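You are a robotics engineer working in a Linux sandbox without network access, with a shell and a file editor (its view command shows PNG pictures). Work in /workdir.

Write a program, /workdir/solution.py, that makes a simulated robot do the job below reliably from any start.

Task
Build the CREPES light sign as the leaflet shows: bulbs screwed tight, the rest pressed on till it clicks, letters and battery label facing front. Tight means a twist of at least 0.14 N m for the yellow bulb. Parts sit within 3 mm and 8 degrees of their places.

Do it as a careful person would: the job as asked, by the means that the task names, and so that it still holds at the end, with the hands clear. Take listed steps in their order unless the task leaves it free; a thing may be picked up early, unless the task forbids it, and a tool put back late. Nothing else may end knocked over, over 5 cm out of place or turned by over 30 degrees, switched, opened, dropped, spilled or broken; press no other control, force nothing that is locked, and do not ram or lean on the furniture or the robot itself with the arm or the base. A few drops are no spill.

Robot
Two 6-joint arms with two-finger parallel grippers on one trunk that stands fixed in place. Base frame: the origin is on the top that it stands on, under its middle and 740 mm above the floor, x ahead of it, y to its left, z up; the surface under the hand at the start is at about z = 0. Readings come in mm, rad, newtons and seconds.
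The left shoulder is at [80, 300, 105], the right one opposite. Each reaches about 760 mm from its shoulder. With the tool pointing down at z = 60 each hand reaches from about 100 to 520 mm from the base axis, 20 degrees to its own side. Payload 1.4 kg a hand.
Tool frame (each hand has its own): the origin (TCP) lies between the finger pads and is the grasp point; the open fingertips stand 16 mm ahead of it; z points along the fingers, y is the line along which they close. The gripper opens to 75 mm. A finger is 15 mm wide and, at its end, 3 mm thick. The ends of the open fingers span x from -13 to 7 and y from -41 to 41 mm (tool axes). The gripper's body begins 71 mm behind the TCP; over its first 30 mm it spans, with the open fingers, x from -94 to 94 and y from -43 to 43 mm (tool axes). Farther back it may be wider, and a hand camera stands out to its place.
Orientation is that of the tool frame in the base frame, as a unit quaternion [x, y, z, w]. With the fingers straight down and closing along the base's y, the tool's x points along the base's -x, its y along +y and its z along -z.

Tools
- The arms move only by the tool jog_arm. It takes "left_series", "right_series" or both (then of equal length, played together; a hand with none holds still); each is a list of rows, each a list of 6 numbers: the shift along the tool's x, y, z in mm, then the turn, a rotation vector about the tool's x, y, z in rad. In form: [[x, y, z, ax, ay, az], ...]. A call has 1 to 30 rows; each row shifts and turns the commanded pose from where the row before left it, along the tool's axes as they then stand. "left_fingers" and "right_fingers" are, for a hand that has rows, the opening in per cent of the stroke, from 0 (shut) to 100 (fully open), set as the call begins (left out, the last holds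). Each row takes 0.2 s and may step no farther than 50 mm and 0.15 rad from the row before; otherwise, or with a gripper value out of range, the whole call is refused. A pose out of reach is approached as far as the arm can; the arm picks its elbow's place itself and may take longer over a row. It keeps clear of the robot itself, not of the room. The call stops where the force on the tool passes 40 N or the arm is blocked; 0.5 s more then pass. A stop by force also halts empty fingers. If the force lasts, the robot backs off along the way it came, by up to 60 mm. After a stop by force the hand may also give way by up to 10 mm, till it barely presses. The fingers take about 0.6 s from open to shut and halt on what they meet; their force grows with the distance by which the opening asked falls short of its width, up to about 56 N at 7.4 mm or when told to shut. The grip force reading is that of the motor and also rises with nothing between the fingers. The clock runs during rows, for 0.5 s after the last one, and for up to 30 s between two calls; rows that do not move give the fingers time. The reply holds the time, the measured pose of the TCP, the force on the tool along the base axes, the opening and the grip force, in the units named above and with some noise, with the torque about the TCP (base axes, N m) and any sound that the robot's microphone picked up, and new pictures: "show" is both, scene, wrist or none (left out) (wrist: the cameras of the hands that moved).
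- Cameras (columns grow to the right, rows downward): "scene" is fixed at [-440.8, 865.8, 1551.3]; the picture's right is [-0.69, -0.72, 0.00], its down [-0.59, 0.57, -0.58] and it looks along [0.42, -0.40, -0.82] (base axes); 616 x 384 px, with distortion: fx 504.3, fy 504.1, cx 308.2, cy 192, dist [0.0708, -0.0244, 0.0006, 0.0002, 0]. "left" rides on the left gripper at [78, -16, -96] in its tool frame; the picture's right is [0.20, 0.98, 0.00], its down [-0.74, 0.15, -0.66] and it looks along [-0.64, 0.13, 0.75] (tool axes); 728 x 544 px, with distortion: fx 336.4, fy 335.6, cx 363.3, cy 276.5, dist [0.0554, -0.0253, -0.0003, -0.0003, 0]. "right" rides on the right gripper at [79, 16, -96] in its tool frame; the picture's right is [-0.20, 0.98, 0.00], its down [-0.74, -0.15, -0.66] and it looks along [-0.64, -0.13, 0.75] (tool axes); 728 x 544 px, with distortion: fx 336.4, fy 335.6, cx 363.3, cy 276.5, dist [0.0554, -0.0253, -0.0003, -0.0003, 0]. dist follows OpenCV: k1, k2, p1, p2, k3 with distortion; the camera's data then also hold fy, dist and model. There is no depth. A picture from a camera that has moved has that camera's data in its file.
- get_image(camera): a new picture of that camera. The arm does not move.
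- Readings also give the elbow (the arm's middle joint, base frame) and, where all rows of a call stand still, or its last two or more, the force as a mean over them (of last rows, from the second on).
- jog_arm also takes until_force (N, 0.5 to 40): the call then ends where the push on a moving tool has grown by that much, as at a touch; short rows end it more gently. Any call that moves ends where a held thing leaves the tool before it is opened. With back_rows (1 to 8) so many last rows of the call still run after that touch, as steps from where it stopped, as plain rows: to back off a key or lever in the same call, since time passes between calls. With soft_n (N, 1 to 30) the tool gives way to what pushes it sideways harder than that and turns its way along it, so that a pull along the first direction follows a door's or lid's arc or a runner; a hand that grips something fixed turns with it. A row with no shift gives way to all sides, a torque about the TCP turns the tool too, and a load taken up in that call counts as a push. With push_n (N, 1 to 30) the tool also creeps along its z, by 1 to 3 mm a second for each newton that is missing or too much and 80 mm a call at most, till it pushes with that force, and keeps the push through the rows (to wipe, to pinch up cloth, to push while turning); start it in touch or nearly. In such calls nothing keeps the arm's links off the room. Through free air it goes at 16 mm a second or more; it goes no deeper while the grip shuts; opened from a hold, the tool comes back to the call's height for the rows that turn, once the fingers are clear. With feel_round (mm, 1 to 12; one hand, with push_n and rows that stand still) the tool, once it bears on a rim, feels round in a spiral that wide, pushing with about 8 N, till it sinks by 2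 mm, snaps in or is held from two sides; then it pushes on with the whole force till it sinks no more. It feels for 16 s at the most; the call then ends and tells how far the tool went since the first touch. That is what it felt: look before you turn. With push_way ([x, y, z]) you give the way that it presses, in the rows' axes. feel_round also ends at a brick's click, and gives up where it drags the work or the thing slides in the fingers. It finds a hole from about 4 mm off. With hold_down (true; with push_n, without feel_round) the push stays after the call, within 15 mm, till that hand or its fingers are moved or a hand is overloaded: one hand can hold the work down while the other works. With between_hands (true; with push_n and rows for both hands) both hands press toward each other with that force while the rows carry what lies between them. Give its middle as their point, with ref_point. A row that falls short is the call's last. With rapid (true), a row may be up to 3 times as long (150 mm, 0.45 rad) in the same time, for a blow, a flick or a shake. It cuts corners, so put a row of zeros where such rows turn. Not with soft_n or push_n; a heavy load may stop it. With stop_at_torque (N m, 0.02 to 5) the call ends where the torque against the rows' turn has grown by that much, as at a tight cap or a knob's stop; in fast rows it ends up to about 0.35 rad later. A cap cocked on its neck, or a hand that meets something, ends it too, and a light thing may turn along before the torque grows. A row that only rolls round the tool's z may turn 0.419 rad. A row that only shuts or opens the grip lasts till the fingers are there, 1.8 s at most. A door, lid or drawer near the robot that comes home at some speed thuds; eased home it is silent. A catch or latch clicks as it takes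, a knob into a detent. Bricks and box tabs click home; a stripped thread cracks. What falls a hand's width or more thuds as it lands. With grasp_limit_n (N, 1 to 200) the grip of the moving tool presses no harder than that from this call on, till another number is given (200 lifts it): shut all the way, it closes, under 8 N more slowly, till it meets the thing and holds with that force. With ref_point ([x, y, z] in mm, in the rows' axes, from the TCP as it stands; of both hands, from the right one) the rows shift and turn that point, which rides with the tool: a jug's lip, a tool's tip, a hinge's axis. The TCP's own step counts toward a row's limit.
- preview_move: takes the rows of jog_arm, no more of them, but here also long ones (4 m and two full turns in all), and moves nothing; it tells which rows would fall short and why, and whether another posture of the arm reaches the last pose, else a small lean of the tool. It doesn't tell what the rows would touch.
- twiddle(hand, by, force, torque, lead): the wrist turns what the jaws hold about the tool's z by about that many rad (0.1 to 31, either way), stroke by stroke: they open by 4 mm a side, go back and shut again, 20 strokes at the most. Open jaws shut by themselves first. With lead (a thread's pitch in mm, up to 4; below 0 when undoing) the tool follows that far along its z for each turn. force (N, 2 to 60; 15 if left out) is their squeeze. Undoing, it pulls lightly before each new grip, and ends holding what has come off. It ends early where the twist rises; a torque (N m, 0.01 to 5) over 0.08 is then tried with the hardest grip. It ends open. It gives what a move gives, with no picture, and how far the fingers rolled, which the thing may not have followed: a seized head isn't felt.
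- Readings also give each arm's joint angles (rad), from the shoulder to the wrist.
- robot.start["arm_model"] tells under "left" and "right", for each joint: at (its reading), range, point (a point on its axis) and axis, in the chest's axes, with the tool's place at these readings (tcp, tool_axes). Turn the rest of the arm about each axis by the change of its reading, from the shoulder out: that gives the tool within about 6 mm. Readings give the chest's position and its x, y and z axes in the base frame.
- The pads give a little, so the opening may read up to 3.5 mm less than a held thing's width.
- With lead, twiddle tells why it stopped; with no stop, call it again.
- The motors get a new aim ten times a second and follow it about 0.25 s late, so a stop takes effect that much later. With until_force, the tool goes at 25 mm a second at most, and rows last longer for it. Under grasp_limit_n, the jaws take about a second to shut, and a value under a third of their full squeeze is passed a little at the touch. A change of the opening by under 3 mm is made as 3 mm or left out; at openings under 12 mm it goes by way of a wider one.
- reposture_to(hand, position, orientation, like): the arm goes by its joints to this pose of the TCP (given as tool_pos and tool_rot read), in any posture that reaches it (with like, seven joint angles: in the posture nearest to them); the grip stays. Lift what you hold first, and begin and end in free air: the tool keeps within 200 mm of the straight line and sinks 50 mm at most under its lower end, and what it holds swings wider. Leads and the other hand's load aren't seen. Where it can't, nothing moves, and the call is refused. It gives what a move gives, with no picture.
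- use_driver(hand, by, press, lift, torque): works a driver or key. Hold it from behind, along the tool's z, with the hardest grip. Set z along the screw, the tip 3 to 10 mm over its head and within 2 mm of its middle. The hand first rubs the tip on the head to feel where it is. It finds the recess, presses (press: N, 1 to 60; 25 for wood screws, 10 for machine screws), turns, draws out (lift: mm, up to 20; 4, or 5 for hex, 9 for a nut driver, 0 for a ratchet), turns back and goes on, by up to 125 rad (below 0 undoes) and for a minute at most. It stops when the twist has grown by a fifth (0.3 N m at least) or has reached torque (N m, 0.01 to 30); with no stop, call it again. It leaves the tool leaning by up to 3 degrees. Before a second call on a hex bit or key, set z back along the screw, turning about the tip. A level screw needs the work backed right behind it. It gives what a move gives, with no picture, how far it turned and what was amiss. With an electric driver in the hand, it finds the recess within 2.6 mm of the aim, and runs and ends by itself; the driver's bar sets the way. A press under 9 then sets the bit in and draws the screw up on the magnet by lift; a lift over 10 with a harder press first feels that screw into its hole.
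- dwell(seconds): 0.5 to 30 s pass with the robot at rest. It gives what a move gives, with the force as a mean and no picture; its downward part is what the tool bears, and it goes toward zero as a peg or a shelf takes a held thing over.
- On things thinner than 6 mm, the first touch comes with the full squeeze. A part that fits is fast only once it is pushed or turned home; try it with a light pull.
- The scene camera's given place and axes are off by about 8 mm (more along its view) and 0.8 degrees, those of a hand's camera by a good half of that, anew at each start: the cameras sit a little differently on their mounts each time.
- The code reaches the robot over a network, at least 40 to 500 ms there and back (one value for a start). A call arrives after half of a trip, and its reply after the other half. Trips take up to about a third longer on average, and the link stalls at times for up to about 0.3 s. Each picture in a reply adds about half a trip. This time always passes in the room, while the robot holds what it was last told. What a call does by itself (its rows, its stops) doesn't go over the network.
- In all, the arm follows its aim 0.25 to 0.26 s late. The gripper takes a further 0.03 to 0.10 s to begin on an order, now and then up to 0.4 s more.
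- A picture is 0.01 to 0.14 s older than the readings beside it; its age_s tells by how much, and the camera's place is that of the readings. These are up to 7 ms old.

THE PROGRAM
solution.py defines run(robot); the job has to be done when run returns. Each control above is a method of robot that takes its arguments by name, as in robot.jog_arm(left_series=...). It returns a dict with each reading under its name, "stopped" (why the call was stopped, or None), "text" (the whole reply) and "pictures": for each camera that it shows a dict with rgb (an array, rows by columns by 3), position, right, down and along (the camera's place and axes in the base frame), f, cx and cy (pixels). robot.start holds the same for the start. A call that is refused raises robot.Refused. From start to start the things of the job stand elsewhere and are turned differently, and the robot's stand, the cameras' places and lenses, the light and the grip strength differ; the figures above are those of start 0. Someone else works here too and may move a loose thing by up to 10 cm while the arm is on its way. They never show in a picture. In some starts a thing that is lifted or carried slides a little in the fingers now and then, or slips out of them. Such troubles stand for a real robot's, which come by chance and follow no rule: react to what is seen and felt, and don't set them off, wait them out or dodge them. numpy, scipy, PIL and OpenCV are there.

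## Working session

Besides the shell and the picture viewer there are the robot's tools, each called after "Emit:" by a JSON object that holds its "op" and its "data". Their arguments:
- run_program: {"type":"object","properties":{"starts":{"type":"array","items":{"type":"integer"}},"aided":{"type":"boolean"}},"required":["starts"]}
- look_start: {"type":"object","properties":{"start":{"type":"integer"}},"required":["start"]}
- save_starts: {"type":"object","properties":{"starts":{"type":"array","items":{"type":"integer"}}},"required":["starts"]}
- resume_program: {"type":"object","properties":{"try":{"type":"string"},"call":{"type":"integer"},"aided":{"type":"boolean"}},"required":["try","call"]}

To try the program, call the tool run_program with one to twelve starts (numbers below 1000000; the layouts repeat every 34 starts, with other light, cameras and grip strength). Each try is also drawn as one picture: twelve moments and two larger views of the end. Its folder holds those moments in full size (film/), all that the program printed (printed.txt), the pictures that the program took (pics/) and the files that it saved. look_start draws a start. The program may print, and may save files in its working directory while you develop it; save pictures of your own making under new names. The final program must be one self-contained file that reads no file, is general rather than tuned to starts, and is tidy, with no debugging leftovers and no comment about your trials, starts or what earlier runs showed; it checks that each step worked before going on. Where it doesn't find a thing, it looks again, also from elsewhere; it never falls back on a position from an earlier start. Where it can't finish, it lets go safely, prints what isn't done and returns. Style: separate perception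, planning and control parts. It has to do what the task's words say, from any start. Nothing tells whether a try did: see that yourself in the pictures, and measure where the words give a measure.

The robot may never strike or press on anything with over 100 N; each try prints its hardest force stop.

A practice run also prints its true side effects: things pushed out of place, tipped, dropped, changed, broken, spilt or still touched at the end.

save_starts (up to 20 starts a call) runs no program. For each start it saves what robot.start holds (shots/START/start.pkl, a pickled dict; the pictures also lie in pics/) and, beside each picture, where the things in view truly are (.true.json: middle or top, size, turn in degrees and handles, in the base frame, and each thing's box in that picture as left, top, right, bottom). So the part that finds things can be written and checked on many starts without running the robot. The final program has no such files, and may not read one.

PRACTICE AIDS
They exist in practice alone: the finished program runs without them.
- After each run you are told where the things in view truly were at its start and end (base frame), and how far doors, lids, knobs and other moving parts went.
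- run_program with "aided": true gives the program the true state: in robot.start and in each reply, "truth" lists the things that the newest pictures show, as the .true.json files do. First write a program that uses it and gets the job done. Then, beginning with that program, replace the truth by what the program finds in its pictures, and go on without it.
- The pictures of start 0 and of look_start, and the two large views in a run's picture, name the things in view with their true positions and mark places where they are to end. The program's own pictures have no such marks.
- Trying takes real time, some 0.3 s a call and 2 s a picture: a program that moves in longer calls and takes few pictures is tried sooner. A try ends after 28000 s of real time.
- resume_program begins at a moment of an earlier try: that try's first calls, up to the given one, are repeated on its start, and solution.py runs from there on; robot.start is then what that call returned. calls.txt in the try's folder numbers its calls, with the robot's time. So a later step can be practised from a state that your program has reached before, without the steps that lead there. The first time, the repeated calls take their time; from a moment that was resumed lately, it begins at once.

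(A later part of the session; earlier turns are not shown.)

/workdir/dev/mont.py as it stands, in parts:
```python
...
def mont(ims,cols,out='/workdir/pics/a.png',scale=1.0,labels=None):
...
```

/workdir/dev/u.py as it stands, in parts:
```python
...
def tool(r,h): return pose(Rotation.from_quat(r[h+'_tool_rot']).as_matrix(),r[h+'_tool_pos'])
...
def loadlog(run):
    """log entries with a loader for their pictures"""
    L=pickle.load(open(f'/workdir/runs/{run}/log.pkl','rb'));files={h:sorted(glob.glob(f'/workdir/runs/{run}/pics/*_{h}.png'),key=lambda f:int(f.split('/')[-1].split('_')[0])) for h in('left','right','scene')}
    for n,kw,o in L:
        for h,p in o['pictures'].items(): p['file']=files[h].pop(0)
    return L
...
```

```bash
cd /workdir && cat dev/x2.py dev/u.py dev/rec.py dev/build.py dev/sh.py dev/trace.py dev/lay.py
```

```text
import sys,time,traceback; sys.path.insert(0,'/workdir/dev')
from rec import Rec
np.set_printoptions(precision=2,suppress=True,linewidth=170)
D=np.array([1,1,1,57.3,57.3,57.3])
def setup(robot):
    from lay import layout
    s=[t for t in robot.start['truth'] if 'sign base' in t['name']][0]
    L=[layout(k) for k in range(34) if any('sign base' in t['name'] and np.allclose(t['centre'],s['centre'],atol=2) for t in layout(k))][0]
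    rig=Rig(robot);eyes=Eyes(rig);room=Room(rig.calibration,eyes.base);mv=Mover(rig,eyes,room)
    K={k:letter_kind(k) for k in 'CREPS'};K.update(battery=battery_kind(),knob=knob_kind(),bulb=bulb_kind())
    room.bare[:]=True
    for t in L:
        n=t['name'];c=t['centre'];T=on_table(c[0],c[1],np.radians(t['yaw']))
        k=K[n[7].upper()] if 'letter' in n else K['battery'] if 'battery' in n else K['knob'] if 'knob' in n else None
        if k: room.things.append(Thing(k,T@k.rests[0]))
        elif 'yellow' in n: room.things.append(Thing(K['bulb'],shift(c[0],c[1],4)))
        elif 'sign base' in n: B=T
        else:
            g=np.mgrid[-.5:.5:300j,-.5:.5:150j].reshape(2,-1).T;z=np.ones(len(g))
            if 'leaflet' in n: z=np.clip((g[:,1]+.5)*1.8,0.02,1)
            stamp_points(room.others,carry(T,np.c_[g,z]*t['size']))
    rig.calibration.values[-3:]=*B[:2,3],heading(B);room.base_found=True
    for h in HANDS: eyes.find_mount(rig.arms[h])
    others=room.others;room.others=np.full(MAP_SHAPE,95,np.int16);room.others[280:]=300;room.base_found=False
    rnd=np.random.default_rng(0);pts=np.mgrid[60:821:40,-660:661:40,15:16].reshape(3,-1).T.astype(float);wanted=np.ones(len(pts))
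    for h in HANDS:
        arm=mv.working_arm(h);own=pts[:,1]*SIDE[h]>-150;th=room.things;room.things=[]
        rc=mv.reach(arm);rc2=Reach(arm.shape,rig.calibration,rc.terrain)
        vf=ViewFinder(rc,arm.mount,rnd,pts[own]+[0,0,0],(330,560));cams=vf.cameras
        vf.quality=in_view(cams,pts[own])*ramp(np.linalg.norm(cams[:,None,:3,3]-pts[own],axis=-1),1120,330)
        for k in range(5):
            i=vf.best(arm.joints,wanted[own])
            try: mv.travel(arm,vf.joints[i])
            except Setback as x: print(x);vf.quality[i]=0;continue
            wanted[own]*=1-.8*vf.quality[i]
        room.things=th
    print('survey',rig.reply['time'],wanted.mean(),(wanted>.6).mean())
    room.others=others;room.base_found=True;room.bare[:100]=False
    from ex import view
    for h in HANDS:
        arm=mv.working_arm(h);az=np.degrees(np.arctan2(B[1,3]-300*SIDE[h],B[0,3]-60))
        for d,e,da in((330,50,0),(260,45,-35),(260,45,35)):
            m,T,_=max((view(h,B[:3,3]+[0,60*SIDE[h],30],d,e-de,az+da+a) for a in(-10,0,10) for de in(0,8,15)),key=lambda v:min(v[0],.15))
            if m<.03: continue
            try: mv.travel(arm,arm_joints(h,T))
            except Setback as x: print(x);continue
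            P=eyes.picture(arm);g=rig.calibration.base
            f=max((eyes.measure(P,eyes.base,g@shift(a,b,0),spread_of(5,1),[40,25,15,10,6,3,2]) for a,b in((0,0),(0,20),(0,-20))),key=lambda f:f.support)
            print('base',h,round(f.support,2),f.count,to_step(inverse(g)@P.camera@f.seen_from)*D)
            if f.support>.45: eyes.learn(P,f)
    G=rig.calibration.base@inverse(B);print('gauge',to_step(G)*D)
    for t in room.things: t.pose=G@t.pose
    mv.G=G
    return rig,eyes,room,mv
def chain(mv,thing,goal,lift):
    kind=thing.kind;st=[Station(thing.pose@SPINS if kind.round else thing.pose[None],25 if kind.name=='bulb' else 12)]
    if kind.name!='bulb':
        for p,d in mv.room.free_spots(thing):
            for rest in kind.rests[:1 if kind.round else 2]:
                if d>62 or rest[2,2]**2>.9: st.append(Station(shift(*p,0)@SPINS@rest,12,0.002*max(0,110-d)))
    st.append(Station(goal@SPINS if kind.round else goal[None],lift))
    return TransferPlanner(kind,{h:mv.reach(a,thing) for h,a in mv.rig.arms.items()},st,thing.shunned).plan()
def fetch(mv,thing,goal,lift):
    for _ in range(8):
        try:
            if thing.kind.name=='battery' and _:
                for t in mv.rig.reply.get('truth',[]):
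                    if 'battery' in t['name'] and t['tilt']<3 and t['size'][2]<40: thing.pose=mv.G@on_table(*t['centre'][:2],np.radians(t['yaw']))@thing.kind.rests[0]
            ch=chain(mv,thing,goal,lift);t=ch[0];print('plan',thing.kind.name,[(c.hand,c.target[:3,3].round()) for c in ch])
            mv.take(thing,t);mv.carry_over(t.target,25 if thing.kind.name=='bulb' else 12,lift if not t.remaining else 20)
            if not t.remaining: return t
            mv.put_down(t.target)
        except Setback as x:
            print('setback',x)
            if mv.hold: raise
def state(mv,goal,tag):
    h=mv.hold;print(tag,'item',to_step(inverse(goal)@h.pose)*D,'F',h.arm.value('wrist_force'),'gap',h.arm.gap,'t',mv.rig.reply['time'])
def look(mv,local):
    arm=mv.hold.arm;P=mv.eyes.picture(arm);mv.regard(P);g=mv.rig.calibration.base
    oth=[(t.kind.model,t.pose) for t in mv.room.things if t.seated]+[(mv.hold.thing.kind.model,mv.hold.pose)]
    f=mv.eyes.measure(P,mv.eyes.base,g,spread_of(1,.2),[10,6,3,2,1.5],oth)
    print('base',round(f.support,2),f.count,to_step(inverse(g@local)@P.camera@f.seen_from@local)*D)
    if f.support>.4: mv.eyes.learn(P,f)
    return P.camera@f.seen_from@local
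def aligned(mv,t,over):
    local=inverse(mv.rig.calibration.base)@t.target;h=mv.hold
    for k in range(4):
        goal=look(mv,local)
        if h.thing.kind.round: goal=goal@pose(turn(2,heading(inverse(goal)@h.pose)))
        state(mv,goal,'align');e=to_step(inverse(goal)@h.pose)
        if k and np.linalg.norm(e[:2])<.6 and np.linalg.norm(e[3:])<.015: break
        h.arm.correct(h.tool_for(goal@shift(0,0,over)));h.arm.jog([h.arm.aim],look=True)
    return goal

def push(mv,goal,n,rows=3,look=False,**kw):
    arm=mv.hold.arm;way=(arm.tool[:3,:3].T@-UP).round(4).tolist()
    arm.jog([arm.aim]*rows,push_n=n,push_way=way,look=look,**kw);state(mv,goal,f'push {n} {kw}')
def bulbtruth(mv,goal,tag,arm):
    r=mv.rig.reply;t=[t for t in r.get('truth',[]) if 'yellow' in t['name'] and np.linalg.norm(np.array(t['centre'][:2])-goal[:2,3])<30]
    print(tag,[(x['centre'],x['yaw'],x['tilt']) for x in t],'tq',r[arm.hand+'_torque'],'F',arm.value('wrist_force'),'gf',arm.value('finger_force'),'gap',arm.gap,'lag',(to_step(inverse(arm.aim)@arm.reading)*D).round(1),'t',r['time'])
def bulbs(mv,x,forces,test):
    rig,room=mv.rig,mv.room;B=lambda:rig.calibration.base
    th=min((t for t in room.things if t.kind.name=='bulb' and not t.seated),key=lambda t:t.pose[0,3])
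    t=chain(mv,th,B()@shift(x,-40,40),16)[0];mv.take(th,t);arm=mv.hold.arm
    st=longest_stroke(mv.reach(arm,th),t.target,shift(0,0,16)@t.target@t.grip.tool,55);print('first stroke',len(st)*5)
    if len(st): t.target=shift(0,0,-16)@st[0]@inverse(t.grip.tool)
    mv.carry_over(t.target,25,16);goal=aligned(mv,t,14)
    arm.correct(mv.hold.tool_for(goal@shift(0,0,-2)),(5.,.03),look=True);state(mv,goal,'down');bulbtruth(mv,goal,'down',arm)
    st=longest_stroke(mv.reach(arm,th),goal,arm.tool,55)
    psi=heading(st[-1]@inverse(arm.tool));psi=psi if psi<0 else psi-2*np.pi;print('turn',psi)
    tools=goal@pose(turn(2,np.linspace(0,psi,30)))@inverse(goal)@mv.hold.tool_for(goal@shift(0,0,-3)@pose(turn(2,heading(inverse(goal)@mv.hold.pose))))
    arm.jog(paced(arm.as_read(tools),FAST,True),look=True);bulbtruth(mv,goal,'first',arm)
    th.pose=goal;th.seated=True;mv.hold=None;arm.grip(55,look=True);bulbtruth(mv,goal,'open',arm)
    z=38.
    for k in range(9):
        c=goal[:3,3]*[1,1,0]+[0,0,z+GLOBE_CENTRE]
        h,tools=best_stroke([mv.reach(arm,th)],goal,c)
        if not k: print('stroke',len(tools)*5,np.degrees(np.arccos(-tools[0,2,2])))
        path=np.linspace(arm.joints,mv.reach(arm).joints(tools[0]),2) 
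        cur=arm.tool;d=heading(tools[0])-heading(cur)
        a0=heading(pose(cur[:3,:3]@turn(2,np.pi/2)));a1=heading(pose(tools[0][:3,:3]@turn(2,np.pi/2)))
        d=wrap(a1-a0);d=d+2*np.pi if d<-.8 else d
        back=[goal@pose(turn(2,d*s))@inverse(goal)@blend(cur,goal@pose(turn(2,-d))@inverse(goal)@tools[0],s) for s in np.linspace(0,1,30)]
        arm.jog(paced(arm.as_read(np.array(back)),FAST,True))
        arm.grip(0,grasp_limit_n=forces)
        tools=tools.copy();tools[:,2,3]-=np.arange(len(tools))*5/360*THREAD_PITCH
        stop=arm.jog(paced(arm.as_read(tools),FAST,True),look=True,**test);bulbtruth(mv,goal,'stroke %d %s'%(k,stop),arm)
        z=max(30,z-len(tools)*5/360*THREAD_PITCH)
        if stop or abs(rig.reply[arm.hand+'_torque'][2])>.25: break
        arm.grip(55)
    return arm,goal,th
def more(mv,arm,goal,th):
    for f in (8,15,25,40,200):
        arm.grip(55);bulbtruth(mv,goal,'loose',arm);cur=arm.tool;R=lambda a:goal@pose(turn(2,a))@inverse(goal)@cur
        arm.jog(paced(arm.as_read(R(np.linspace(0,.9,9))),FAST));arm.grip(0,grasp_limit_n=f);bulbtruth(mv,goal,'shut',arm)
        arm.jog(paced(arm.as_read(R(np.linspace(.9,0,9))),STEADY),look=True);bulbtruth(mv,goal,'force %d'%f,arm)
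def drag(mv,name,gap):
    th=max((t for t in mv.room.things if t.kind.name==name),key=lambda t:t.pose[0,3]);arm=mv.working_arm('right' if name=='battery' else 'left');rc=mv.reach(arm,th)
    p=carry(th.pose,[0,10,80] if name!='battery' else [0,14,60]);foot=ARM_FOOT*[1,SIDE[arm.hand],1];az=np.arctan2(*(p-foot)[1::-1])
    for tilt in np.radians(np.arange(10,70,5)):
        T=[pose(turn(2,az)@turn(1,np.pi-tilt)@turn(2,r),p)@shift(0,0,-15) for r in(0,1.57,-1.57)]
        T=[t for t in T if rc.room(t)>.12 and rc.room(shift(0,0,25)@t)>.05 and rc.hand_clearance(t,gap)>3]
        if T: break
    T=T[0];print('drag',name,np.degrees(tilt),p);tr=lambda:[(t['centre'],t['yaw'],t['tilt']) for t in mv.rig.reply['truth'] if (name.lower()+' block' if len(name)==1 else name) in t['name']]
    mv.travel(arm,rc.joints(shift(0,0,25)@T),gap);print(tr())
    arm.jog(arm.line(arm.tool,shift(0,0,-6)@T,SLOW),look=True);print(tr(),arm.value('wrist_force'),(arm.tool-T)[:3,3])
    E=shift(*(-110*np.array([np.cos(az),np.sin(az),0])))@shift(0,0,-8)@T
    arm.jog(arm.line(shift(0,0,-8)@T,E,(10.,.05)),look=True);print(tr(),arm.value('wrist_force'),(arm.tool-E)[:3,3])
    arm.jog(arm.line(E,shift(0,0,50)@E,STEADY),look=True);print(tr())
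def run(robot):
    robot=Rec(robot);t0=time.time();print(time.ctime())
    try:
        rig,eyes,room,mv=setup(robot);B=lambda:rig.calibration.base
        get=lambda n:min((t for t in room.things if t.kind.name==n and not t.seated),key=lambda t:t.pose[0,3])
        mode=tuple(int(v) for v in [t for t in robot.start['truth'] if 'sign base' in t['name']][0]['centre'][:2])
        if mode==(206,38): more(mv,*bulbs(mv,108,12,{}))
        elif mode==(412,0): more(mv,*bulbs(mv,-36,12,dict(stop_at_torque=.2)))
        elif mode==(387,-21): drag(mv,'P',0)
        elif mode==(370,-95): drag(mv,'battery',0)
        elif mode==(473,-41): drag(mv,'E',20)
        elif mode==(322,-9):
          for name,local,lift in(('battery',shift(HOLDER,-40,31),28),('R',shift(-93,45,62),18)):
            th=get(name);t=fetch(mv,th,B()@local,lift);goal=aligned(mv,t,lift-3);arm=mv.hold.arm
            arm.correct(mv.hold.tool_for(goal@shift(0,0,2)),(5.,.03),look=True);state(mv,goal,'down')
            if name=='R': push(mv,goal,24,8,feel_round=3)
            else:
                for n in(8,13,18,23,28):
                    push(mv,goal,n,6)
                    if 'snap' in rig.reply['text']: break
            push(mv,goal,1,5,look=True)
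            g=look(mv,local);state(mv,g,'seen')
            w=mv.hold.grip.width;th.pose=B()@local;th.seated=True;mv.hold=None;mv.back_off(arm,w+10,look=True)
    except Exception: traceback.print_exc(file=sys.stdout)
    finally: robot.save();print('real',time.time()-t0,'cpu',time.process_time())
import sys,pickle,json,time,glob; sys.path.insert(0,'/workdir/dev')
import build; build.build()
from sol import *
from mont import mont
np.set_printoptions(precision=2,suppress=True,linewidth=170)
def loadpic(path):
    j=json.load(open(path[:-4]+'.json')); j['rgb']=cv2.imread(path)[...,::-1]; return j
def q6(r,h): q=r[h+'_joint angles']; return np.array(q[:2]+q[3:])
def tool(r,h): return pose(Rotation.from_quat(r[h+'_tool_rot']).as_matrix(),r[h+'_tool_pos'])
def shots(log):
    L=pickle.load(open(log,'rb'));last=None
    for n,kw,o in L:
        if 'left_tool_pos' in o: last=o
        for h,p in (o.get('pictures') or {}).items(): yield h,p,last
def draw(pic,items,zoom=1,gamma=0.75,crop=None):
    im=np.uint8(255*(np.clip(pic.rgb[...,::-1],0,255)/255.)**gamma)
    im[pic.hidden>0]=im[pic.hidden>0]*0.8+[0,0,30]
    im=cv2.resize(im,None,fx=zoom,fy=zoom,interpolation=cv2.INTER_CUBIC)
    for k,(m,T) in enumerate(items):
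        c=Contour(m,T,pic)
        if not len(c.points): continue
        _,px,n=c.in_picture(T,pic); off,st=c.match(pic,px,n,1.5)
        for p,o,s in zip((px+.5)*zoom-.5,off,st):
            cv2.circle(im,(int(round(p[0])),int(round(p[1]))),0 if zoom<2 else 1,(0,255,0) if s>0.15 and abs(o)<1.5 else (255,0,255),-1)
    if crop is not None: im=im[max(0,int(crop[1]*zoom)):int(crop[3]*zoom),max(0,int(crop[0]*zoom)):int(crop[2]*zoom)]
    return im
def deg(s): s=np.array(s,float).copy(); s[...,3:]*=57.296; return s
def loadlog(run):
    """log entries with a loader for their pictures"""
    L=pickle.load(open(f'/workdir/runs/{run}/log.pkl','rb'));files={h:sorted(glob.glob(f'/workdir/runs/{run}/pics/*_{h}.png'),key=lambda f:int(f.split('/')[-1].split('_')[0])) for h in('left','right','scene')}
    for n,kw,o in L:
        for h,p in o['pictures'].items(): p['file']=files[h].pop(0)
    return L
def withrgb(p): return {**p,'rgb':cv2.imread(p['file'])[...,::-1]}
import pickle,time,re,numpy as np
class Rec:
    def __init__(s,robot,verbose=False):
        s.r=robot;s.start=robot.start;s.Refused=robot.Refused;s.log=[('start',{},s.slim(robot.start))];s.verbose=verbose
    def slim(s,o): return {**o,'pictures':{h:{k:v for k,v in p.items() if k!='rgb'} for h,p in (o.get('pictures') or {}).items()}}
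    def __getattr__(s,name):
        def f(**kw):
            o=getattr(s.r,name)(**kw);s.log.append((name,kw,s.slim(o)))
            extra=[l for l in o['text'].split('\n') if not re.match(r'(time|left[_ ]|right[_ ]|chest)',l)]
            if extra: print('   [%d %.0fs]'%(len(s.log)-1,o.get('time',0)),' | '.join(extra)[:400])
            return o
        return f
    def save(s): pickle.dump(s.log,open('log.pkl','wb'))
import glob,sys
def build(extra=None,out='/workdir/dev/sol.py'):
    parts=[open(f).read().strip('\n') for f in sorted(glob.glob('/workdir/src/*.py'))]
    if extra: parts.append(open(extra).read())
    open(out,'w').write('\n\n\n'.join(parts)+'\n')
if __name__=='__main__':
    build()
    if len(sys.argv)>1: build(None if sys.argv[1]=='final' else sys.argv[1],'/workdir/solution.py')
from u import *
L=loadlog(sys.argv[1]);D={i:p['file'] for i,(n,kw,o) in enumerate(L) for h,p in o['pictures'].items()}
ims=[cv2.imread(D[int(i)])[:440] for i in sys.argv[4:]]
ims=[np.uint8(255*(m/255.)**.8) for m in ims]
mont(ims,int(sys.argv[2]),scale=float(sys.argv[3]),labels=sys.argv[4:])
from u import *
def trace(run,a,b):
    L=pickle.load(open(f'/workdir/runs/{run}/log.pkl','rb'));aim={h:tool(L[0][2],h) for h in HANDS}
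    for i,(n,kw,o) in enumerate(L):
        for h in HANDS:
            if h+'_series' in kw or kw.get('hand')==h:
                old=aim[h]
                for r in kw.get(h+'_series',[]): aim[h]=aim[h]@from_step(np.array(r,float))
                T=tool(o,h)
                if a<=i<=b: print(i,n[:3],h[0],'%.1f'%o['time'],len(kw.get(h+'_series',[])),'cmd',(aim[h]-old)[:3,3].round(1),'pos',T[:3,3],'err',(T-aim[h])[:3,3].round(1),'dq',((arm_joints(h,T)-arm_joints(h,aim[h]))*57.3).round(1),'F',o[h+'_wrist_force'],{k:v for k,v in kw.items() if 'series' not in k and k not in('show','push_way')})
                if o['stopped'] or 'push_n' in kw or n!='jog_arm': aim[h]=T
if __name__=='__main__': trace(sys.argv[1],int(sys.argv[2]),int(sys.argv[3]))
import json,glob,pickle,numpy as np
def layout(s):
    T={}
    for f in sorted(glob.glob(f'/workdir/shots/{s}/pics/*.true.json')):
        j=json.load(open(f)); j=j if isinstance(j,list) else j.get('things',j)
        for t in j:
            c=t.get('centre') or t.get('middle') or t.get('top')
            T[(t['name'],round(c[0]),round(c[1]))]=t
    return list(T.values())
if __name__=='__main__':
    print(layout(0)[:3])
    for s in range(34):
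        L=layout(s); g=lambda n:[t for t in L if n in t['name']]
        f=lambda t:'(%d,%d,%d)'%(t['centre'][0],t['centre'][1],t.get('yaw',0))
        print(s,'B',*map(f,g('sign base')),'bl',*map(f,g('bulb block')),'k',*map(f,g('knob')),'bat',*map(f,g('battery')),*[t['name'][7]+f(t) for t in g('letter')])
```

```bash
cd /workdir && python3 dev/lay.py | cut -c1-260 | tail -34; ls runs | tr '\n' ' '; cat dev/mont.py; cat dev/p1.py
```

```text
0 B (206,38,-84) bl (468,-126,-88) k (271,-280,136) bat (304,-379,-81) c(502,217,-159) r(403,273,-168) e(172,409,118) p(672,334,-146) e(236,532,40) s(427,468,88)
1 B (473,-41,-84) bl (504,-345,-86) k (627,-308,133) bat (312,-462,-2) c(174,379,117) r(313,222,44) e(443,463,-141) p(573,266,-5) e(691,345,-27) s(260,21,-41)
2 B (369,277,-37) bl (328,-264,-130) k (88,65,-123) bat (185,-23,-63) c(447,444,102) r(618,340,92) e(716,263,62) p(592,102,120) e(803,356,146) s(593,546,96)
3 B (370,-95,-139) bl (468,-377,-89) k (504,-515,-27) bat (685,-337,-11) c(590,386,160) r(399,214,108) e(514,216,-18) p(587,211,-65) e(271,237,-133) s(493,363,-12)
4 B (412,-150,-90) bl (373,-457,-103) k (568,-603,-24) bat (543,-169,-112) c(430,344,-8) r(302,325,-59) e(347,182,-85) p(543,313,13) e(237,-13,110) s(200,149,18)
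5 B (387,-21,-88) bl (471,-316,-91) k (264,-197,10) bat (342,-417,-12) c(357,432,77) r(456,394,172) e(489,272,-174) p(670,409,31) e(215,93,-91) s(402,268,40)
6 B (366,-89,5) bl (430,-294,-108) k (374,-412,-174) bat (585,-398,-52) c(427,269,59) r(350,95,143) e(435,116,8) p(547,108,166) e(571,271,-171) s(425,405,27)
7 B (331,15,-171) bl (546,-266,-115) k (360,-179,-165) bat (269,-349,23) c(421,393,60) r(521,223,28) e(540,409,80) p(640,429,4) e(318,460,-14) s(354,197,-78)
8 B (353,65,-89) bl (526,-234,-80) k (298,-298,-129) bat (161,31,2) c(465,443,-23) r(496,221,-135) e(106,450,-125) p(298,486,-67) e(573,409,81) s(364,362,89)
9 B (305,99,-180) bl (443,-248,-67) k (476,-121,-126) bat (229,-104,63) c(211,490,-54) r(577,38,-1) e(203,360,56) p(495,541,61) e(344,387,20) s(445,321,-162)
10 B (322,-9,-43) bl (469,-295,-101) k (504,-422,40) bat (317,-302,-166) c(334,420,100) r(454,479,-6) e(599,338,-91) p(213,265,-106) e(386,324,-66) s(213,536,21)
11 B (400,77,-91) bl (484,-255,-125) k (216,-236,-97) bat (242,-124,-19) c(637,363,-153) r(311,495,-39) e(449,371,-9) p(544,273,104) e(282,375,4) s(171,400,42)
12 B (320,65,89) bl (494,-334,-78) k (323,-210,156) bat (220,-215,32) c(247,366,151) r(629,348,20) e(471,429,-118) p(632,492,-100) e(339,522,147) s(451,513,-145)
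13 B (412,0,-90) bl (434,-332,-103) k (433,-470,-72) bat (561,-120,-5) c(548,410,-108) r(476,276,-144) e(206,420,-28) p(295,247,167) e(258,320,-96) s(257,51,-119)
14 B (412,50,-90) bl (489,-330,-71) k (637,-270,137) bat (263,-211,-36) c(450,500,119) r(552,27,175) e(287,381,88) p(209,308,89) e(234,72,-68) s(664,367,96)
15 B (236,-20,59) bl (549,-321,-106) k (482,-448,-149) bat (342,-337,-1) c(269,287,172) r(237,474,-15) e(490,442,106) p(569,273,-68) e(481,346,-61) s(493,174,73)
16 B (467,17,-99) bl (488,-309,-64) k (297,16,-115) bat (393,-444,-100) c(501,326,22) r(200,87,-150) e(390,470,10) p(614,335,93) e(245,258,37) s(369,335,-14)
17 B (330,-149,-173) bl (436,-340,-77) k (601,-321,37) bat (221,-368,-40) c(246,305,130) r(493,411,88) e(649,279,-147) p(540,215,-85) e(491,48,-169) s(283,202,97)
18 B (323,-23,172) bl (468,-423,-109) k (435,-287,-71) bat (237,-186,-99) c(527,420,-171) r(270,337,-133) e(408,312,150) p(571,231,-49) e(271,173,-36) s(417,151,147)
19 B (194,22,-89) bl (391,-217,-123) k (597,-128,149) bat (439,118,145) c(306,470,-155) r(548,252,129) e(457,474,-166) p(134,483,133) e(496,586,-176) s(392,609,-13)
20 B (339,36,-27) bl (458,-253,-58) k (296,-222,-157) bat (200,-194,-79) c(337,443,-135) r(259,452,143) e(432,312,-94) p(530,562,-131) e(244,287,54) s(572,414,49)
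21 B (316,57,165) bl (395,-436,-73) k (387,-243,-103) bat (529,-130,-103) c(471,273,1) r(350,445,-173) e(701,294,15) p(567,426,45) e(332,274,-142) s(451,404,3)
22 B (362,50,-90) bl (398,-272,-75) k (639,-301,-46) bat (189,38,151) c(473,398,-142) r(680,303,128) e(240,532,59) p(566,307,1) e(261,388,72) s(490,6,-68)
23 B (320,-67,19) bl (497,-300,-92) k (304,-273,-50) bat (601,-400,5) c(507,158,-152) r(648,334,95) e(255,332,10) p(257,165,162) e(397,263,-131) s(421,484,-146)
24 B (424,158,-91) bl (422,-329,-104) k (562,-90,-167) bat (659,-290,-43) c(567,523,82) r(259,94,80) e(304,423,103) p(210,189,-10) e(360,579,35) s(479,457,132)
25 B (286,6,127) bl (468,-334,-57) k (269,-358,-76) bat (549,7,-19) c(483,312,74) r(522,465,68) e(723,362,-94) p(430,583,-173) e(350,304,-133) s(261,299,49)
26 B (308,75,0) bl (359,-272,-57) k (484,-344,26) bat (202,-81,116) c(579,456,86) r(164,359,170) e(331,276,150) p(391,318,-178) e(394,452,179) s(494,208,-78)
27 B (406,58,-93) bl (460,-268,-84) k (288,-339,-144) bat (257,-3,-133) c(336,570,-148) r(167,369,99) e(606,379,136) p(473,402,107) e(366,462,-174) s(248,183,166)
28 B (412,150,-90) bl (446,-180,-86) k (568,-7,-158) bat (238,-211,-1) c(137,486,-87) r(547,246,-167) e(385,469,85) p(209,126,-61) e(426,608,60) s(582,445,-58)
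29 B (362,0,-90) bl (502,-323,-90) k (301,-349,-160) bat (167,15,-28) c(507,315,-122) r(511,155,12) e(417,494,130) p(169,137,61) e(354,299,-136) s(243,514,153)
30 B (376,52,-87) bl (377,-312,-85) k (238,-190,-9) bat (569,-250,34) c(410,328,-83) r(197,59,65) e(382,474,54) p(148,487,-39) e(518,285,-158) s(214,196,-31)
31 B (298,-1,27) bl (495,-312,-66) k (340,-402,171) bat (651,-258,139) c(509,463,-23) r(422,241,-22) e(602,326,-41) p(238,303,28) e(316,408,-105) s(186,207,91)
32 B (303,21,-23) bl (357,-229,-81) k (170,-247,45) bat (505,-260,-173) c(456,261,-40) r(318,225,82) e(343,357,140) p(530,399,-29) e(285,395,78) s(314,513,93)
33 B (257,-71,-75) bl (561,-363,-110) k (396,-373,100) bat (195,-354,71) c(610,429,73) r(613,302,-127) e(484,318,179) p(332,425,178) e(241,240,-36) s(499,72,-67)
003_start0 004_start13 005_start13 006_start10 006_start32 007_start0 007_start29 008_start0 008_start1 008_start10 008_start13 008_start19 008_start2 008_start22 008_start28 008_start3 008_start5 import cv2,numpy as np,sys
def mont(ims,cols,out='/workdir/pics/a.png',scale=1.0,labels=None):
    o=[]
    for i,m in enumerate(ims):
        if isinstance(m,str): lab=m.split('/')[-1]; m=cv2.imread(m)
        else: lab=labels[i] if labels else ''
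        if scale!=1: m=cv2.resize(m,None,fx=scale,fy=scale,interpolation=cv2.INTER_AREA if scale<1 else cv2.INTER_CUBIC)
        m=np.ascontiguousarray(m); cv2.putText(m,str(lab),(3,12),0,0.45,(0,255,255),1); o.append(m)
    H=max(m.shape[0] for m in o);W=max(m.shape[1] for m in o)
    o=[cv2.copyMakeBorder(m,0,H-m.shape[0],0,W-m.shape[1],0) for m in o]
    while len(o)%cols:o.append(o[0]*0)
    cv2.imwrite(out,np.vstack([np.hstack(o[i:i+cols]) for i in range(0,len(o),cols)]))
if __name__=='__main__':
    mont(sys.argv[3:],int(sys.argv[1]),scale=float(sys.argv[2]))
from u import *
from lay import layout
t=time.time();K={k:letter_kind(k) for k in 'CREPS'};K.update(battery=battery_kind(),knob=knob_kind(),bulb=bulb_kind());BM=base_model();BS=BM.skin(2)
SH={h:HandShape(h) for h in HANDS}
def truth_things(L):
    out=[]
    for t in L:
        n=t['name'];c=t['centre'];y=np.radians(t['yaw'])
        if 'letter' in n: k=K[n[7].upper()]
        elif 'battery' in n: k=K['battery']
        elif 'knob' in n: k=K['knob']
        elif 'yellow' in n: out.append([K['bulb'],shift(c[0],c[1],4)]);continue
        else: continue
        out.append([k,on_table(c[0],c[1],y)@k.rests[0]])
    return out
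def static(L):
    H=np.zeros(MAP_SHAPE,np.int16);stamp_column(H,0,0,48,600)
    for s in(-1,1): stamp_column(H,60,300*s,65,150)
    for t in L:
        c=t['centre'];T=on_table(c[0],c[1],np.radians(t['yaw']));sz=np.array(t['size'])
        if 'sign base' in t['name']: B=T;stamp_points(H,carry(T,BS))
        elif any(w in t['name'] for w in('leaflet','jar','sugar','bulb block')):
            g=np.mgrid[-.5:.5:300j,-.5:.5:150j].reshape(2,-1).T;z=np.ones(len(g))
            if 'leaflet' in t['name']: z=np.clip((g[:,1]+.5)*1.8,0.02,1)
            stamp_points(H,carry(T,np.c_[g,z]*sz))
    return H,B
def spots(H,n=26):
    D=ndimage.distance_transform_edt(H==0)*MAP_CELL
    P=np.mgrid[120:640:20,-580:581:20].reshape(2,-1).T.astype(float);d=D[map_cells(P)];out=[]
    r=np.min([np.linalg.norm(P-[60,s*300],axis=1) for s in(-1,1)],0);sc=np.where((d>48)&(r>170)&(r<570),np.minimum(d,130),-1.)
    while len(out)<n and sc.max()>0:
        k=sc.argmax();out.append((P[k],d[k]));sc[np.linalg.norm(P-P[k],axis=1)<70]=-1
    return out
def plan(kind,T,goal,H,lift,extra=None):
    C=Calibration();ter=Terrain(H);R={h:Reach(SH[h],C,ter) for h in HANDS}
    st=[Station(T@SPINS if kind.round else T[None],25 if kind.name=='bulb' else 12)]
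    if extra is None:
      for p,d in spots(H):
        for rest in kind.rests[:1 if kind.round else 2]+(kind.rests[3:5] if kind.name=='battery' else []):
            if d>62 or rest[2,2]**2>.9: st.append(Station(shift(*p,0)@SPINS@rest,12,0.002*max(0,110-d)))
    else: st+=[Station(e@SPINS,25) for e in extra]
    st.append(Station(goal@SPINS if kind.round else goal[None],lift))
    P=TransferPlanner(kind,R,st);ch=P.plan()
    if not ch: return 'X'+('' if P.can_take() else 't')+('' if np.isfinite(P.costs[P.last]).any() else 'g')
    return ''.join(c.hand[0] for c in ch)+'%d'%round(np.degrees(np.arccos(-ch[-1].grip.tool[2,2].clip(-1,1))))
if __name__=='__main__':
  print(time.time()-t,{k:len(v.grips) for k,v in K.items()},len(SH['left'].points))
  for s in map(int,sys.argv[1:]) if sys.argv[1:] else range(34):
    L=layout(s);H0,B=static(L);th=truth_things(L);res=[];t=time.time()
    socks=sorted([B@shift(x,-40,40) for x in SOCKETS],key=lambda T:-np.linalg.norm(T[:2,3]-[60,-300]))
    goals=[('bulb',g,20) for g in socks]+[('knob',B@shift(SHAFT,-40,33.5),20),('battery',B@shift(HOLDER,-40,31),28)]+[(k,B@shift(x,45,62),18) for k,x in zip(WORD,LETTER_PLACES)]
    done=set()
    for n,(name,g,lift) in enumerate(goals):
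        c=[i for i,x in enumerate(th) if x[0].name==name and i not in done]
        if not c: res.append('?');continue
        i=min(c,key=lambda i:th[i][1][0,3]);done.add(i)
        H=H0.copy()
        for j,(k,T) in enumerate(th):
            if j!=i: stamp_points(H,carry(T,k.skin))
        res.append(name[0]+':'+plan(th[i][0],th[i][1],g,H,lift,socks[n+1:] if name=='bulb' else None));th[i][1]=g
    print(s,*res,'%.0fs'%(time.time()-t),flush=True)
```

```bash
cd /workdir && cd dev && python3 -c "
from u import *
ims=[]
for s in (0,2):
    for c in ('scene','left','right'):
        f=glob.glob(f'/workdir/shots/{s}/pics/*{c}.png')[0]
        ims.append(cv2.resize(cv2.imread(f),(616,440)))
mont(ims,3,scale=0.85)
"
```

```text
(no output)
```

View /workdir/pics/a.png

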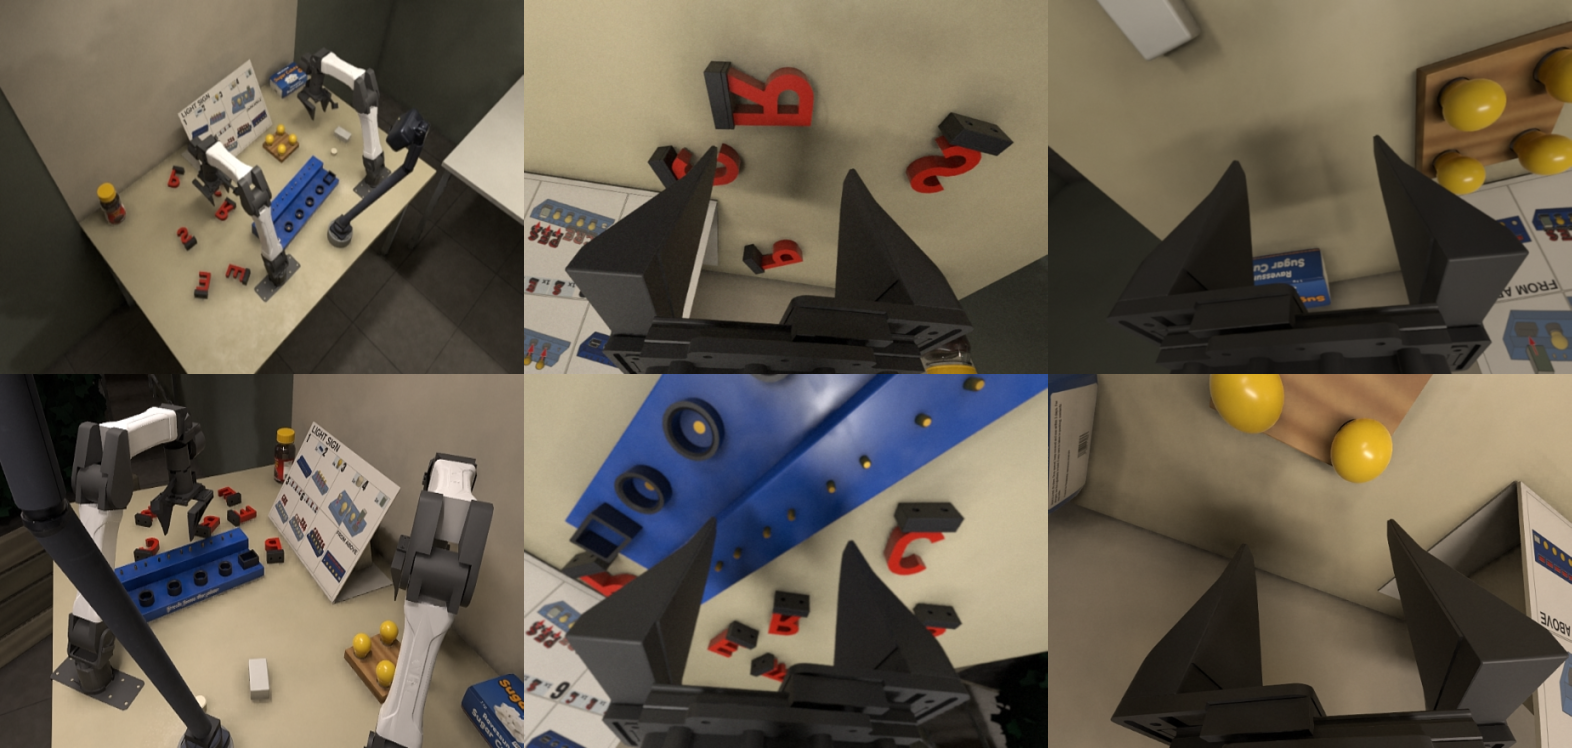

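```bash
cd /workdir && grep -v '^base [lr]' runs/008_start0/printed.txt | cut -c1-260 | head -24; echo; grep -v '^base [lr]' runs/008_start13/printed.txt | cut -c1-220 | sed -n '8,40p'; grep -n "" runs/008_start0/calls.txt | sed -n '20,40p' | cut -c1-120
```

```text
Sat Dec 26 18:21:47 2026
survey 46.3 0.33213536967830126 0.15588235294117647
gauge [10.769  4.218  0.     0.     0.    -0.674]
sight bulb 0.75 86 [ 0.61  3.99  0.91 -0.   -0.    0.  ]
first stroke 245
held 0.25 30 [ 0.5  0.9  3.5  0.5 -6.4 -0. ]
base 0.89 608 [-1.089  1.553  0.49  -0.185  0.066  0.466]
align item [-4.066 -3.114 12.049  0.53   6.508 -0.03 ] F [0.4, 1.8, 0.8] gap 37.6 t 97.1
held 0.25 28 [-0.1  0.   0.7 -0.5 -0.9  0. ]
base 0.89 631 [-0.324  0.922  0.816 -0.112 -0.054 -0.051]
align item [-2.272  0.54  13.472 -0.48   1.104  0.005] F [0.3, 0.6, -0.1] gap 37.6 t 99.8
held 0.29 31 [ 2.  -0.8  0.2  0.8 -2.7 -0. ]
base 0.89 641 [ 0.096  0.733  0.598 -0.084 -0.067 -0.049]
align item [ 0.051  1.727 13.544  0.752  2.848 -0.019] F [0.2, -0.3, -0.1] gap 37.6 t 102.0
held 0.47 34 [ 1.  -0.  -0.3 -0.6 -5.2 -0.3]
base 0.87 596 [-0.077  0.235  0.696 -0.089 -0.1   -0.14 ]
align item [-3.451 -0.378 14.622 -0.457  5.395  0.022] F [1.6, -0.2, 0.6] gap 37.6 t 104.3
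down item [ 3.705 -0.68   5.571  0.177 -1.57  -0.221] F [-8.0, -1.3, 17.6] gap 37.8 t 108.7
down [([180.0, -73.0, 80.0], 166.0, 12)] tq [0.02, 0.22, -0.04] F [-8.0, -1.3, 17.6] gf 18.5 gap 37.8 lag [ 3.7  0.7 -7.1 -0.1  1.3 -0.1] t 108.7
turn -4.363324108915265
first [([172.0, -72.0, 81.0], -84.0, 3)] tq [-0.04, 0.19, 0.0] F [-0.4, -1.1, 7.1] gf 17.5 gap 37.6 lag [ 8.4 -6.6 -5.9  2.4  3.1 -0.5] t 117.3
open [([197.0, -93.0, 58.0], 135.0, 125)] tq [0.01, 0.07, 0.02] F [-0.3, 0.1, -0.1] gf 0.0 gap 54.6 lag [ 0.5 -1.1 -2.   0.6  0.4 -0.2] t 118.6
stroke 220 0.2233790923729526
   [42 133s] stopped in row 11 (right hand): the held thing left the tool; the commanded pose is now the measured one

align item [ 7.242  1.299 13.961  0.62  -7.707  0.042] F [-0.1, 1.2, 0.9] gap 38.4 t 95.7
held 0.49 38 [-0.9 -0.3  1.   1.9 -2.7  0.3]
base 0.79 561 [ 1.02  -1.278  1.92  -0.024  0.354 -0.126]
align item [ 1.837 -1.179  9.084 -1.389 -3.072 -0.037] F [0.6, 1.6, 0.1] gap 38.4 t 99.1
held 0.57 45 [-0.4 -0.2  0.4 -0.   0.5 -0.1]
base 0.79 602 [ 0.822 -0.989  0.652  0.073  0.116 -0.122]
align item [-0.183 -0.881 15.713 -0.26   0.498  0.001] F [-0.4, -0.9, -0.7] gap 38.4 t 101.7
held 0.58 47 [-0.2 -0.   0.2  0.3 -0.  -0.1]
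base 0.79 607 [ 0.036 -0.175  0.131  0.064  0.06  -0.152]
align item [ 0.343 -0.326 14.923 -0.249  0.386  0.001] F [-1.6, -1.3, -0.7] gap 38.4 t 104.1
down item [-2.297  0.909  4.571  0.153  1.339 -0.036] F [-3.3, 2.2, 11.0] gap 38.4 t 106.0
down [([374.0, 35.0, 80.0], -7.0, 11)] tq [-0.13, 0.13, -0.05] F [-3.3, 2.2, 11.0] gf 16.1 gap 38.4 lag [ 2.5  0.9 -6.6 -0.1  1.2 -0.1] t 106.0
turn -4.276056427247719
first [([375.0, 42.0, 77.0], -47.0, 12)] tq [0.39, -0.08, -0.08] F [-9.0, -5.2, 8.5] gf 19.4 gap 39.0 lag [  2.1  -1.1   7.7 -44.1   2.3 148.7] t 109.5
open [([374.0, 39.0, 75.0], -50.0, 9)] tq [0.14, -0.1, -0.02] F [-2.0, -3.2, -2.6] gf 0.0 gap 55.2 lag [  3.    2.1  11.9 -43.5   1.7 147.8] t 111.0
stroke 220 7.9160561895001464
   [38 118s] stopped in row 8 (right hand): the torque grew by the amount asked; the commanded pose is now the measured one
stroke 0 stopped in row 8 (right hand): the torque grew by the amount asked; the commanded pose is now the measured one [([373.0, 37.0, 74.0], -103.0, 0)] tq [0.11, 0.03, -0.03] F [1.8, 2.4, 2.6] gf 13.8 gap 37.8 lag [0.
loose [([373.0, 37.0, 74.0], -103.0, 0)] tq [0.0, -0.01, -0.02] F [1.9, 2.3, 0.5] gf 0.1 gap 54.6 lag [ 1.4  1.2  1.2 -0.3  0.3 -0.3] t 119.3
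shut [([373.0, 37.0, 74.0], -102.0, 0)] tq [-0.04, 0.01, -0.03] F [0.7, 2.7, 0.7] gf 7.5 gap 38.4 lag [ 1.4 -2.  -1.   0.3  0.1 -0.5] t 123.9
force 8 [([373.0, 37.0, 73.0], -153.0, 0)] tq [0.03, 0.14, 0.02] F [-0.2, -3.7, 0.3] gf 7.3 gap 38.4 lag [ 0.3 -0.4 -0.4  0.1  0.2 -1.2] t 127.4
loose [([373.0, 37.0, 73.0], -154.0, 0)] tq [-0.01, 0.0, 0.0] F [-1.5, -3.6, -0.4] gf 0.0 gap 55.2 lag [ 1.  -0.2 -1.3 -0.   0.3 -0.8] t 128.8
shut [([373.0, 37.0, 73.0], -153.0, 0)] tq [-0.11, 0.03, -0.03] F [0.8, 2.7, 2.2] gf 9.6 gap 39.0 lag [ 1.3 -1.5 -1.5  0.2  0.2 -0.5] t 133.1
force 15 [([373.0, 37.0, 73.0], 156.0, 0)] tq [-0.03, 0.06, -0.02] F [0.8, 2.7, 2.9] gf 15.0 gap 38.7 lag [ 0.6 -0.7 -0.8  0.1  0.1 -0.8] t 137.0
loose [([373.0, 37.0, 73.0], 156.0, 0)] tq [0.01, -0.01, 0.02] F [-1.6, -3.5, -0.3] gf 0.1 gap 54.9 lag [ 1.3 -0.2 -0.3 -0.1  0.5 -0.8] t 138.4
shut [([373.0, 37.0, 73.0], 156.0, 0)] tq [-0.2, 0.14, -0.05] F [1.6, 2.0, 1.5] gf 25.4 gap 38.1 lag [ 0.9 -1.3 -1.1  0.3  0.3 -0.6] t 142.8
force 25 [([373.0, 37.0, 72.0], 105.0, 0)] tq [0.0, -0.1, 0.05] F [-1.9, -3.5, 0.8] gf 25.5 gap 38.1 lag [ 1.3 -0.3 -0.1 -0.1  0.2 -0.9] t 146.2
loose [([373.0, 37.0, 72.0], 105.0, 0)] tq [0.04, 0.01, 0.0] F [-2.0, -2.6, -1.0] gf 0.1 gap 55.2 lag [ 0.8 -0.7 -1.  -0.1  0.2 -0.7] t 147.4
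shut [([373.0, 37.0, 72.0], 105.0, 0)] tq [-0.12, 0.15, -0.04] F [2.9, 3.3, 0.2] gf 36.3 gap 37.5 lag [-0.  -0.4  0.6  0.1  0.1 -0.7] t 151.3
force 40 [([373.0, 37.0, 72.0], 53.0, 0)] tq [0.06, 0.14, 0.05] F [-1.9, -2.7, 0.8] gf 36.7 gap 37.5 lag [ 0.4  1.   1.4 -0.2 -0.2 -0.7] t 154.8
loose [([373.0, 37.0, 72.0], 53.0, 0)] tq [0.01, 0.01, 0.02] F [-1.9, -2.6, -0.8] gf 0.1 gap 54.6 lag [ 1.3  1.2  0.4 -0.2  0.  -0.6] t 156.2
shut [([373.0, 37.0, 72.0], 53.0, 0)] tq [-0.07, -0.03, -0.05] F [0.5, 1.0, 1.3] gf 53.3 gap 38.1 lag [ 1.  -1.6  0.5  0.1  0.3 -0.4] t 160.2
force 200 [([373.0, 37.0, 71.0], 2.0, 0)] tq [0.0, 0.04, 0.08] F [-1.7, -2.7, -0.5] gf 52.5 gap 38.1 lag [-0.7  1.   0.5 -0.1 -0.3 -0.9] t 163.6
20:20 74.9 s jog_arm
21:21 81.9 s jog_arm
22:22 83.8 s jog_arm
23:23 84.7 s jog_arm
24:24 87.3 s jog_arm
25:25 92.3 s jog_arm
26:26 97.1 s jog_arm
27:27 98.8 s jog_arm
28:28 99.8 s jog_arm
29:29 101.0 s jog_arm
30:30 102.0 s jog_arm
31:31 103.4 s jog_arm
32:32 104.3 s jog_arm
33:33 106.1 s jog_arm
34:34 107.1 s jog_arm
35:35 108.7 s jog_arm
36:36 113.1 s jog_arm
37:37 117.3 s jog_arm
38:38 118.6 s jog_arm
39:39 122.9 s jog_arm
40:40 127.0 s jog_arm
```

```bash
cd /workdir/dev && cat > q.py <<'E'
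from u import *
for run,a,b in(('008_start0',24,38),('008_start13',22,36)):
    L=loadlog(run);print(run,[ (t['centre'],t['yaw']) for t in L[0][2]['truth'] if 'sign base' in t['name']])
    for i in range(a,b):
        n,kw,o=L[i]
        T=tool(o,'right')
        ts=[t for t in o.get('truth',[]) if 'yellow' in t['name'] and np.linalg.norm(np.array(t['centre'])-T[:3,3])<45]
        print(i,len(kw.get('right_series',[])),kw.get('right_fingers'),list(o['pictures']),T[:3,3],T[:3,2],o['right_finger_gap'],[(t['centre'],t['tilt'],t['size']) for t in ts])
E
python3 q.py; python3 sh.py 008_start0 3 0.7 26 28 30 34 35 37
```

```text
008_start0 [([206.0, 38.0, 37.0], -84.0)]
24 1 0.0 [] [429.7 -86.8  52.8] [ 0.02 -0.05 -1.  ] 37.8 [([429.0, -90.0, 37.0], 0, [39.0, 39.0, 66.0])]
25 21 None [] [285.1 -74.2 158.3] [ 0.07 -0.01 -1.  ] 37.6 [([281.0, -73.0, 136.0], 4, [39.0, 39.0, 66.0])]
26 20 None ['right'] [187.5 -71.4 107.8] [ 0.04 -0.03 -1.  ] 37.6 [([179.0, -76.0, 82.0], 1, [39.0, 39.0, 66.0])]
27 4 None [] [184.6 -66.  111.7] [ 0.16 -0.03 -0.99] 37.6 [([178.0, -71.0, 84.0], 6, [39.0, 39.0, 66.0])]
28 1 None ['right'] [184.5 -66.1 111.6] [ 0.16 -0.03 -0.99] 37.6 [([178.0, -71.0, 84.0], 6, [39.0, 39.0, 66.0])]
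29 1 None [] [186.7 -66.7 111.7] [ 0.17 -0.02 -0.98] 37.6 [([181.0, -72.0, 84.0], 7, [39.0, 39.0, 66.0])]
30 1 None ['right'] [186.7 -66.7 111.7] [ 0.17 -0.02 -0.98] 37.6 [([181.0, -72.0, 84.0], 7, [39.0, 39.0, 66.0])]
31 2 None [] [184.5 -67.7 113. ] [ 0.22 -0.02 -0.97] 37.6 [([179.0, -73.0, 85.0], 9, [39.0, 39.0, 66.0])]
32 1 None ['right'] [184.4 -67.7 113. ] [ 0.22 -0.02 -0.97] 37.6 [([179.0, -73.0, 85.0], 9, [39.0, 39.0, 66.0])]
33 4 None [] [181.3 -67.  113.2] [ 0.32 -0.01 -0.95] 37.6 [([179.0, -73.0, 85.0], 15, [39.0, 39.0, 66.0])]
34 1 None ['right'] [181.2 -67.  113.2] [ 0.32 -0.01 -0.95] 37.6 [([179.0, -73.0, 85.0], 15, [39.0, 39.0, 66.0])]
35 4 None ['right'] [184.8 -67.8 104.8] [ 0.34 -0.01 -0.94] 37.8 [([180.0, -73.0, 80.0], 12, [39.0, 39.0, 66.0])]
36 17 None [] [189.  -79.7 101.7] [-0.1  -0.3  -0.95] 37.6 [([184.0, -82.0, 82.0], 4, [39.0, 39.0, 66.0])]
37 17 None ['right'] [177.  -71.1  95. ] [-0.12  0.24 -0.96] 37.6 [([172.0, -72.0, 81.0], 3, [39.0, 39.0, 66.0])]
008_start13 [([412.0, 0.0, 37.0], -90.0)]
22 5 None [] [ 385.5 -363.    55.3] [ 0.02 -0.1  -1.  ] 62.1 [([389.0, -360.0, 37.0], 0, [39.0, 39.0, 66.0])]
23 1 None [] [ 386.7 -365.1   54.8] [ 0.02 -0.1  -1.  ] 62.1 [([389.0, -360.0, 37.0], 0, [39.0, 39.0, 66.0])]
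24 1 0.0 [] [ 386.9 -365.6   54.4] [ 0.01 -0.1  -0.99] 38.4 [([389.0, -360.0, 37.0], 0, [39.0, 39.0, 66.0])]
25 21 None ['right'] [366.3  39.  107.5] [ 0.13  0.04 -0.99] 38.4 [([370.0, 35.0, 85.0], 1, [39.0, 39.0, 66.0])]
26 5 None [] [366.7  39.7 105.8] [ 0.26  0.02 -0.97] 38.4 [([374.0, 35.0, 82.0], 8, [39.0, 39.0, 66.0])]
27 1 None ['right'] [366.6  39.7 105.6] [ 0.26  0.02 -0.97] 38.4 [([374.0, 35.0, 82.0], 8, [39.0, 39.0, 66.0])]
28 2 None [] [365.4  40.3 111.9] [ 0.3  -0.   -0.95] 38.4 [([374.0, 35.0, 89.0], 11, [39.0, 39.0, 66.0])]
29 1 None ['right'] [365.4  40.4 111.9] [ 0.3  -0.   -0.95] 38.4 [([374.0, 35.0, 89.0], 11, [39.0, 39.0, 66.0])]
30 1 None [] [365.4  39.3 111. ] [ 0.3  -0.01 -0.95] 38.4 [([374.0, 35.0, 89.0], 11, [39.0, 39.0, 66.0])]
31 1 None ['right'] [365.5  39.3 111. ] [ 0.3  -0.01 -0.95] 38.4 [([374.0, 35.0, 89.0], 11, [39.0, 39.0, 66.0])]
32 4 None ['right'] [367.1  38.1 100.6] [ 0.32 -0.02 -0.95] 38.4 [([374.0, 35.0, 80.0], 11, [39.0, 39.0, 66.0])]
33 17 None [] [370.2  44.2  96.6] [ 0.25 -0.14 -0.96] 39.0 [([377.0, 42.0, 81.0], 9, [39.0, 39.0, 66.0])]
34 16 None ['right'] [368.7  45.4  92.2] [ 0.23 -0.14 -0.96] 39.0 [([375.0, 42.0, 77.0], 12, [39.0, 39.0, 66.0])]
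35 1 73.33333333333333 ['right'] [371.4  48.4  88.8] [ 0.23 -0.13 -0.96] 55.2 [([374.0, 39.0, 75.0], 9, [39.0, 39.0, 66.0])]
```

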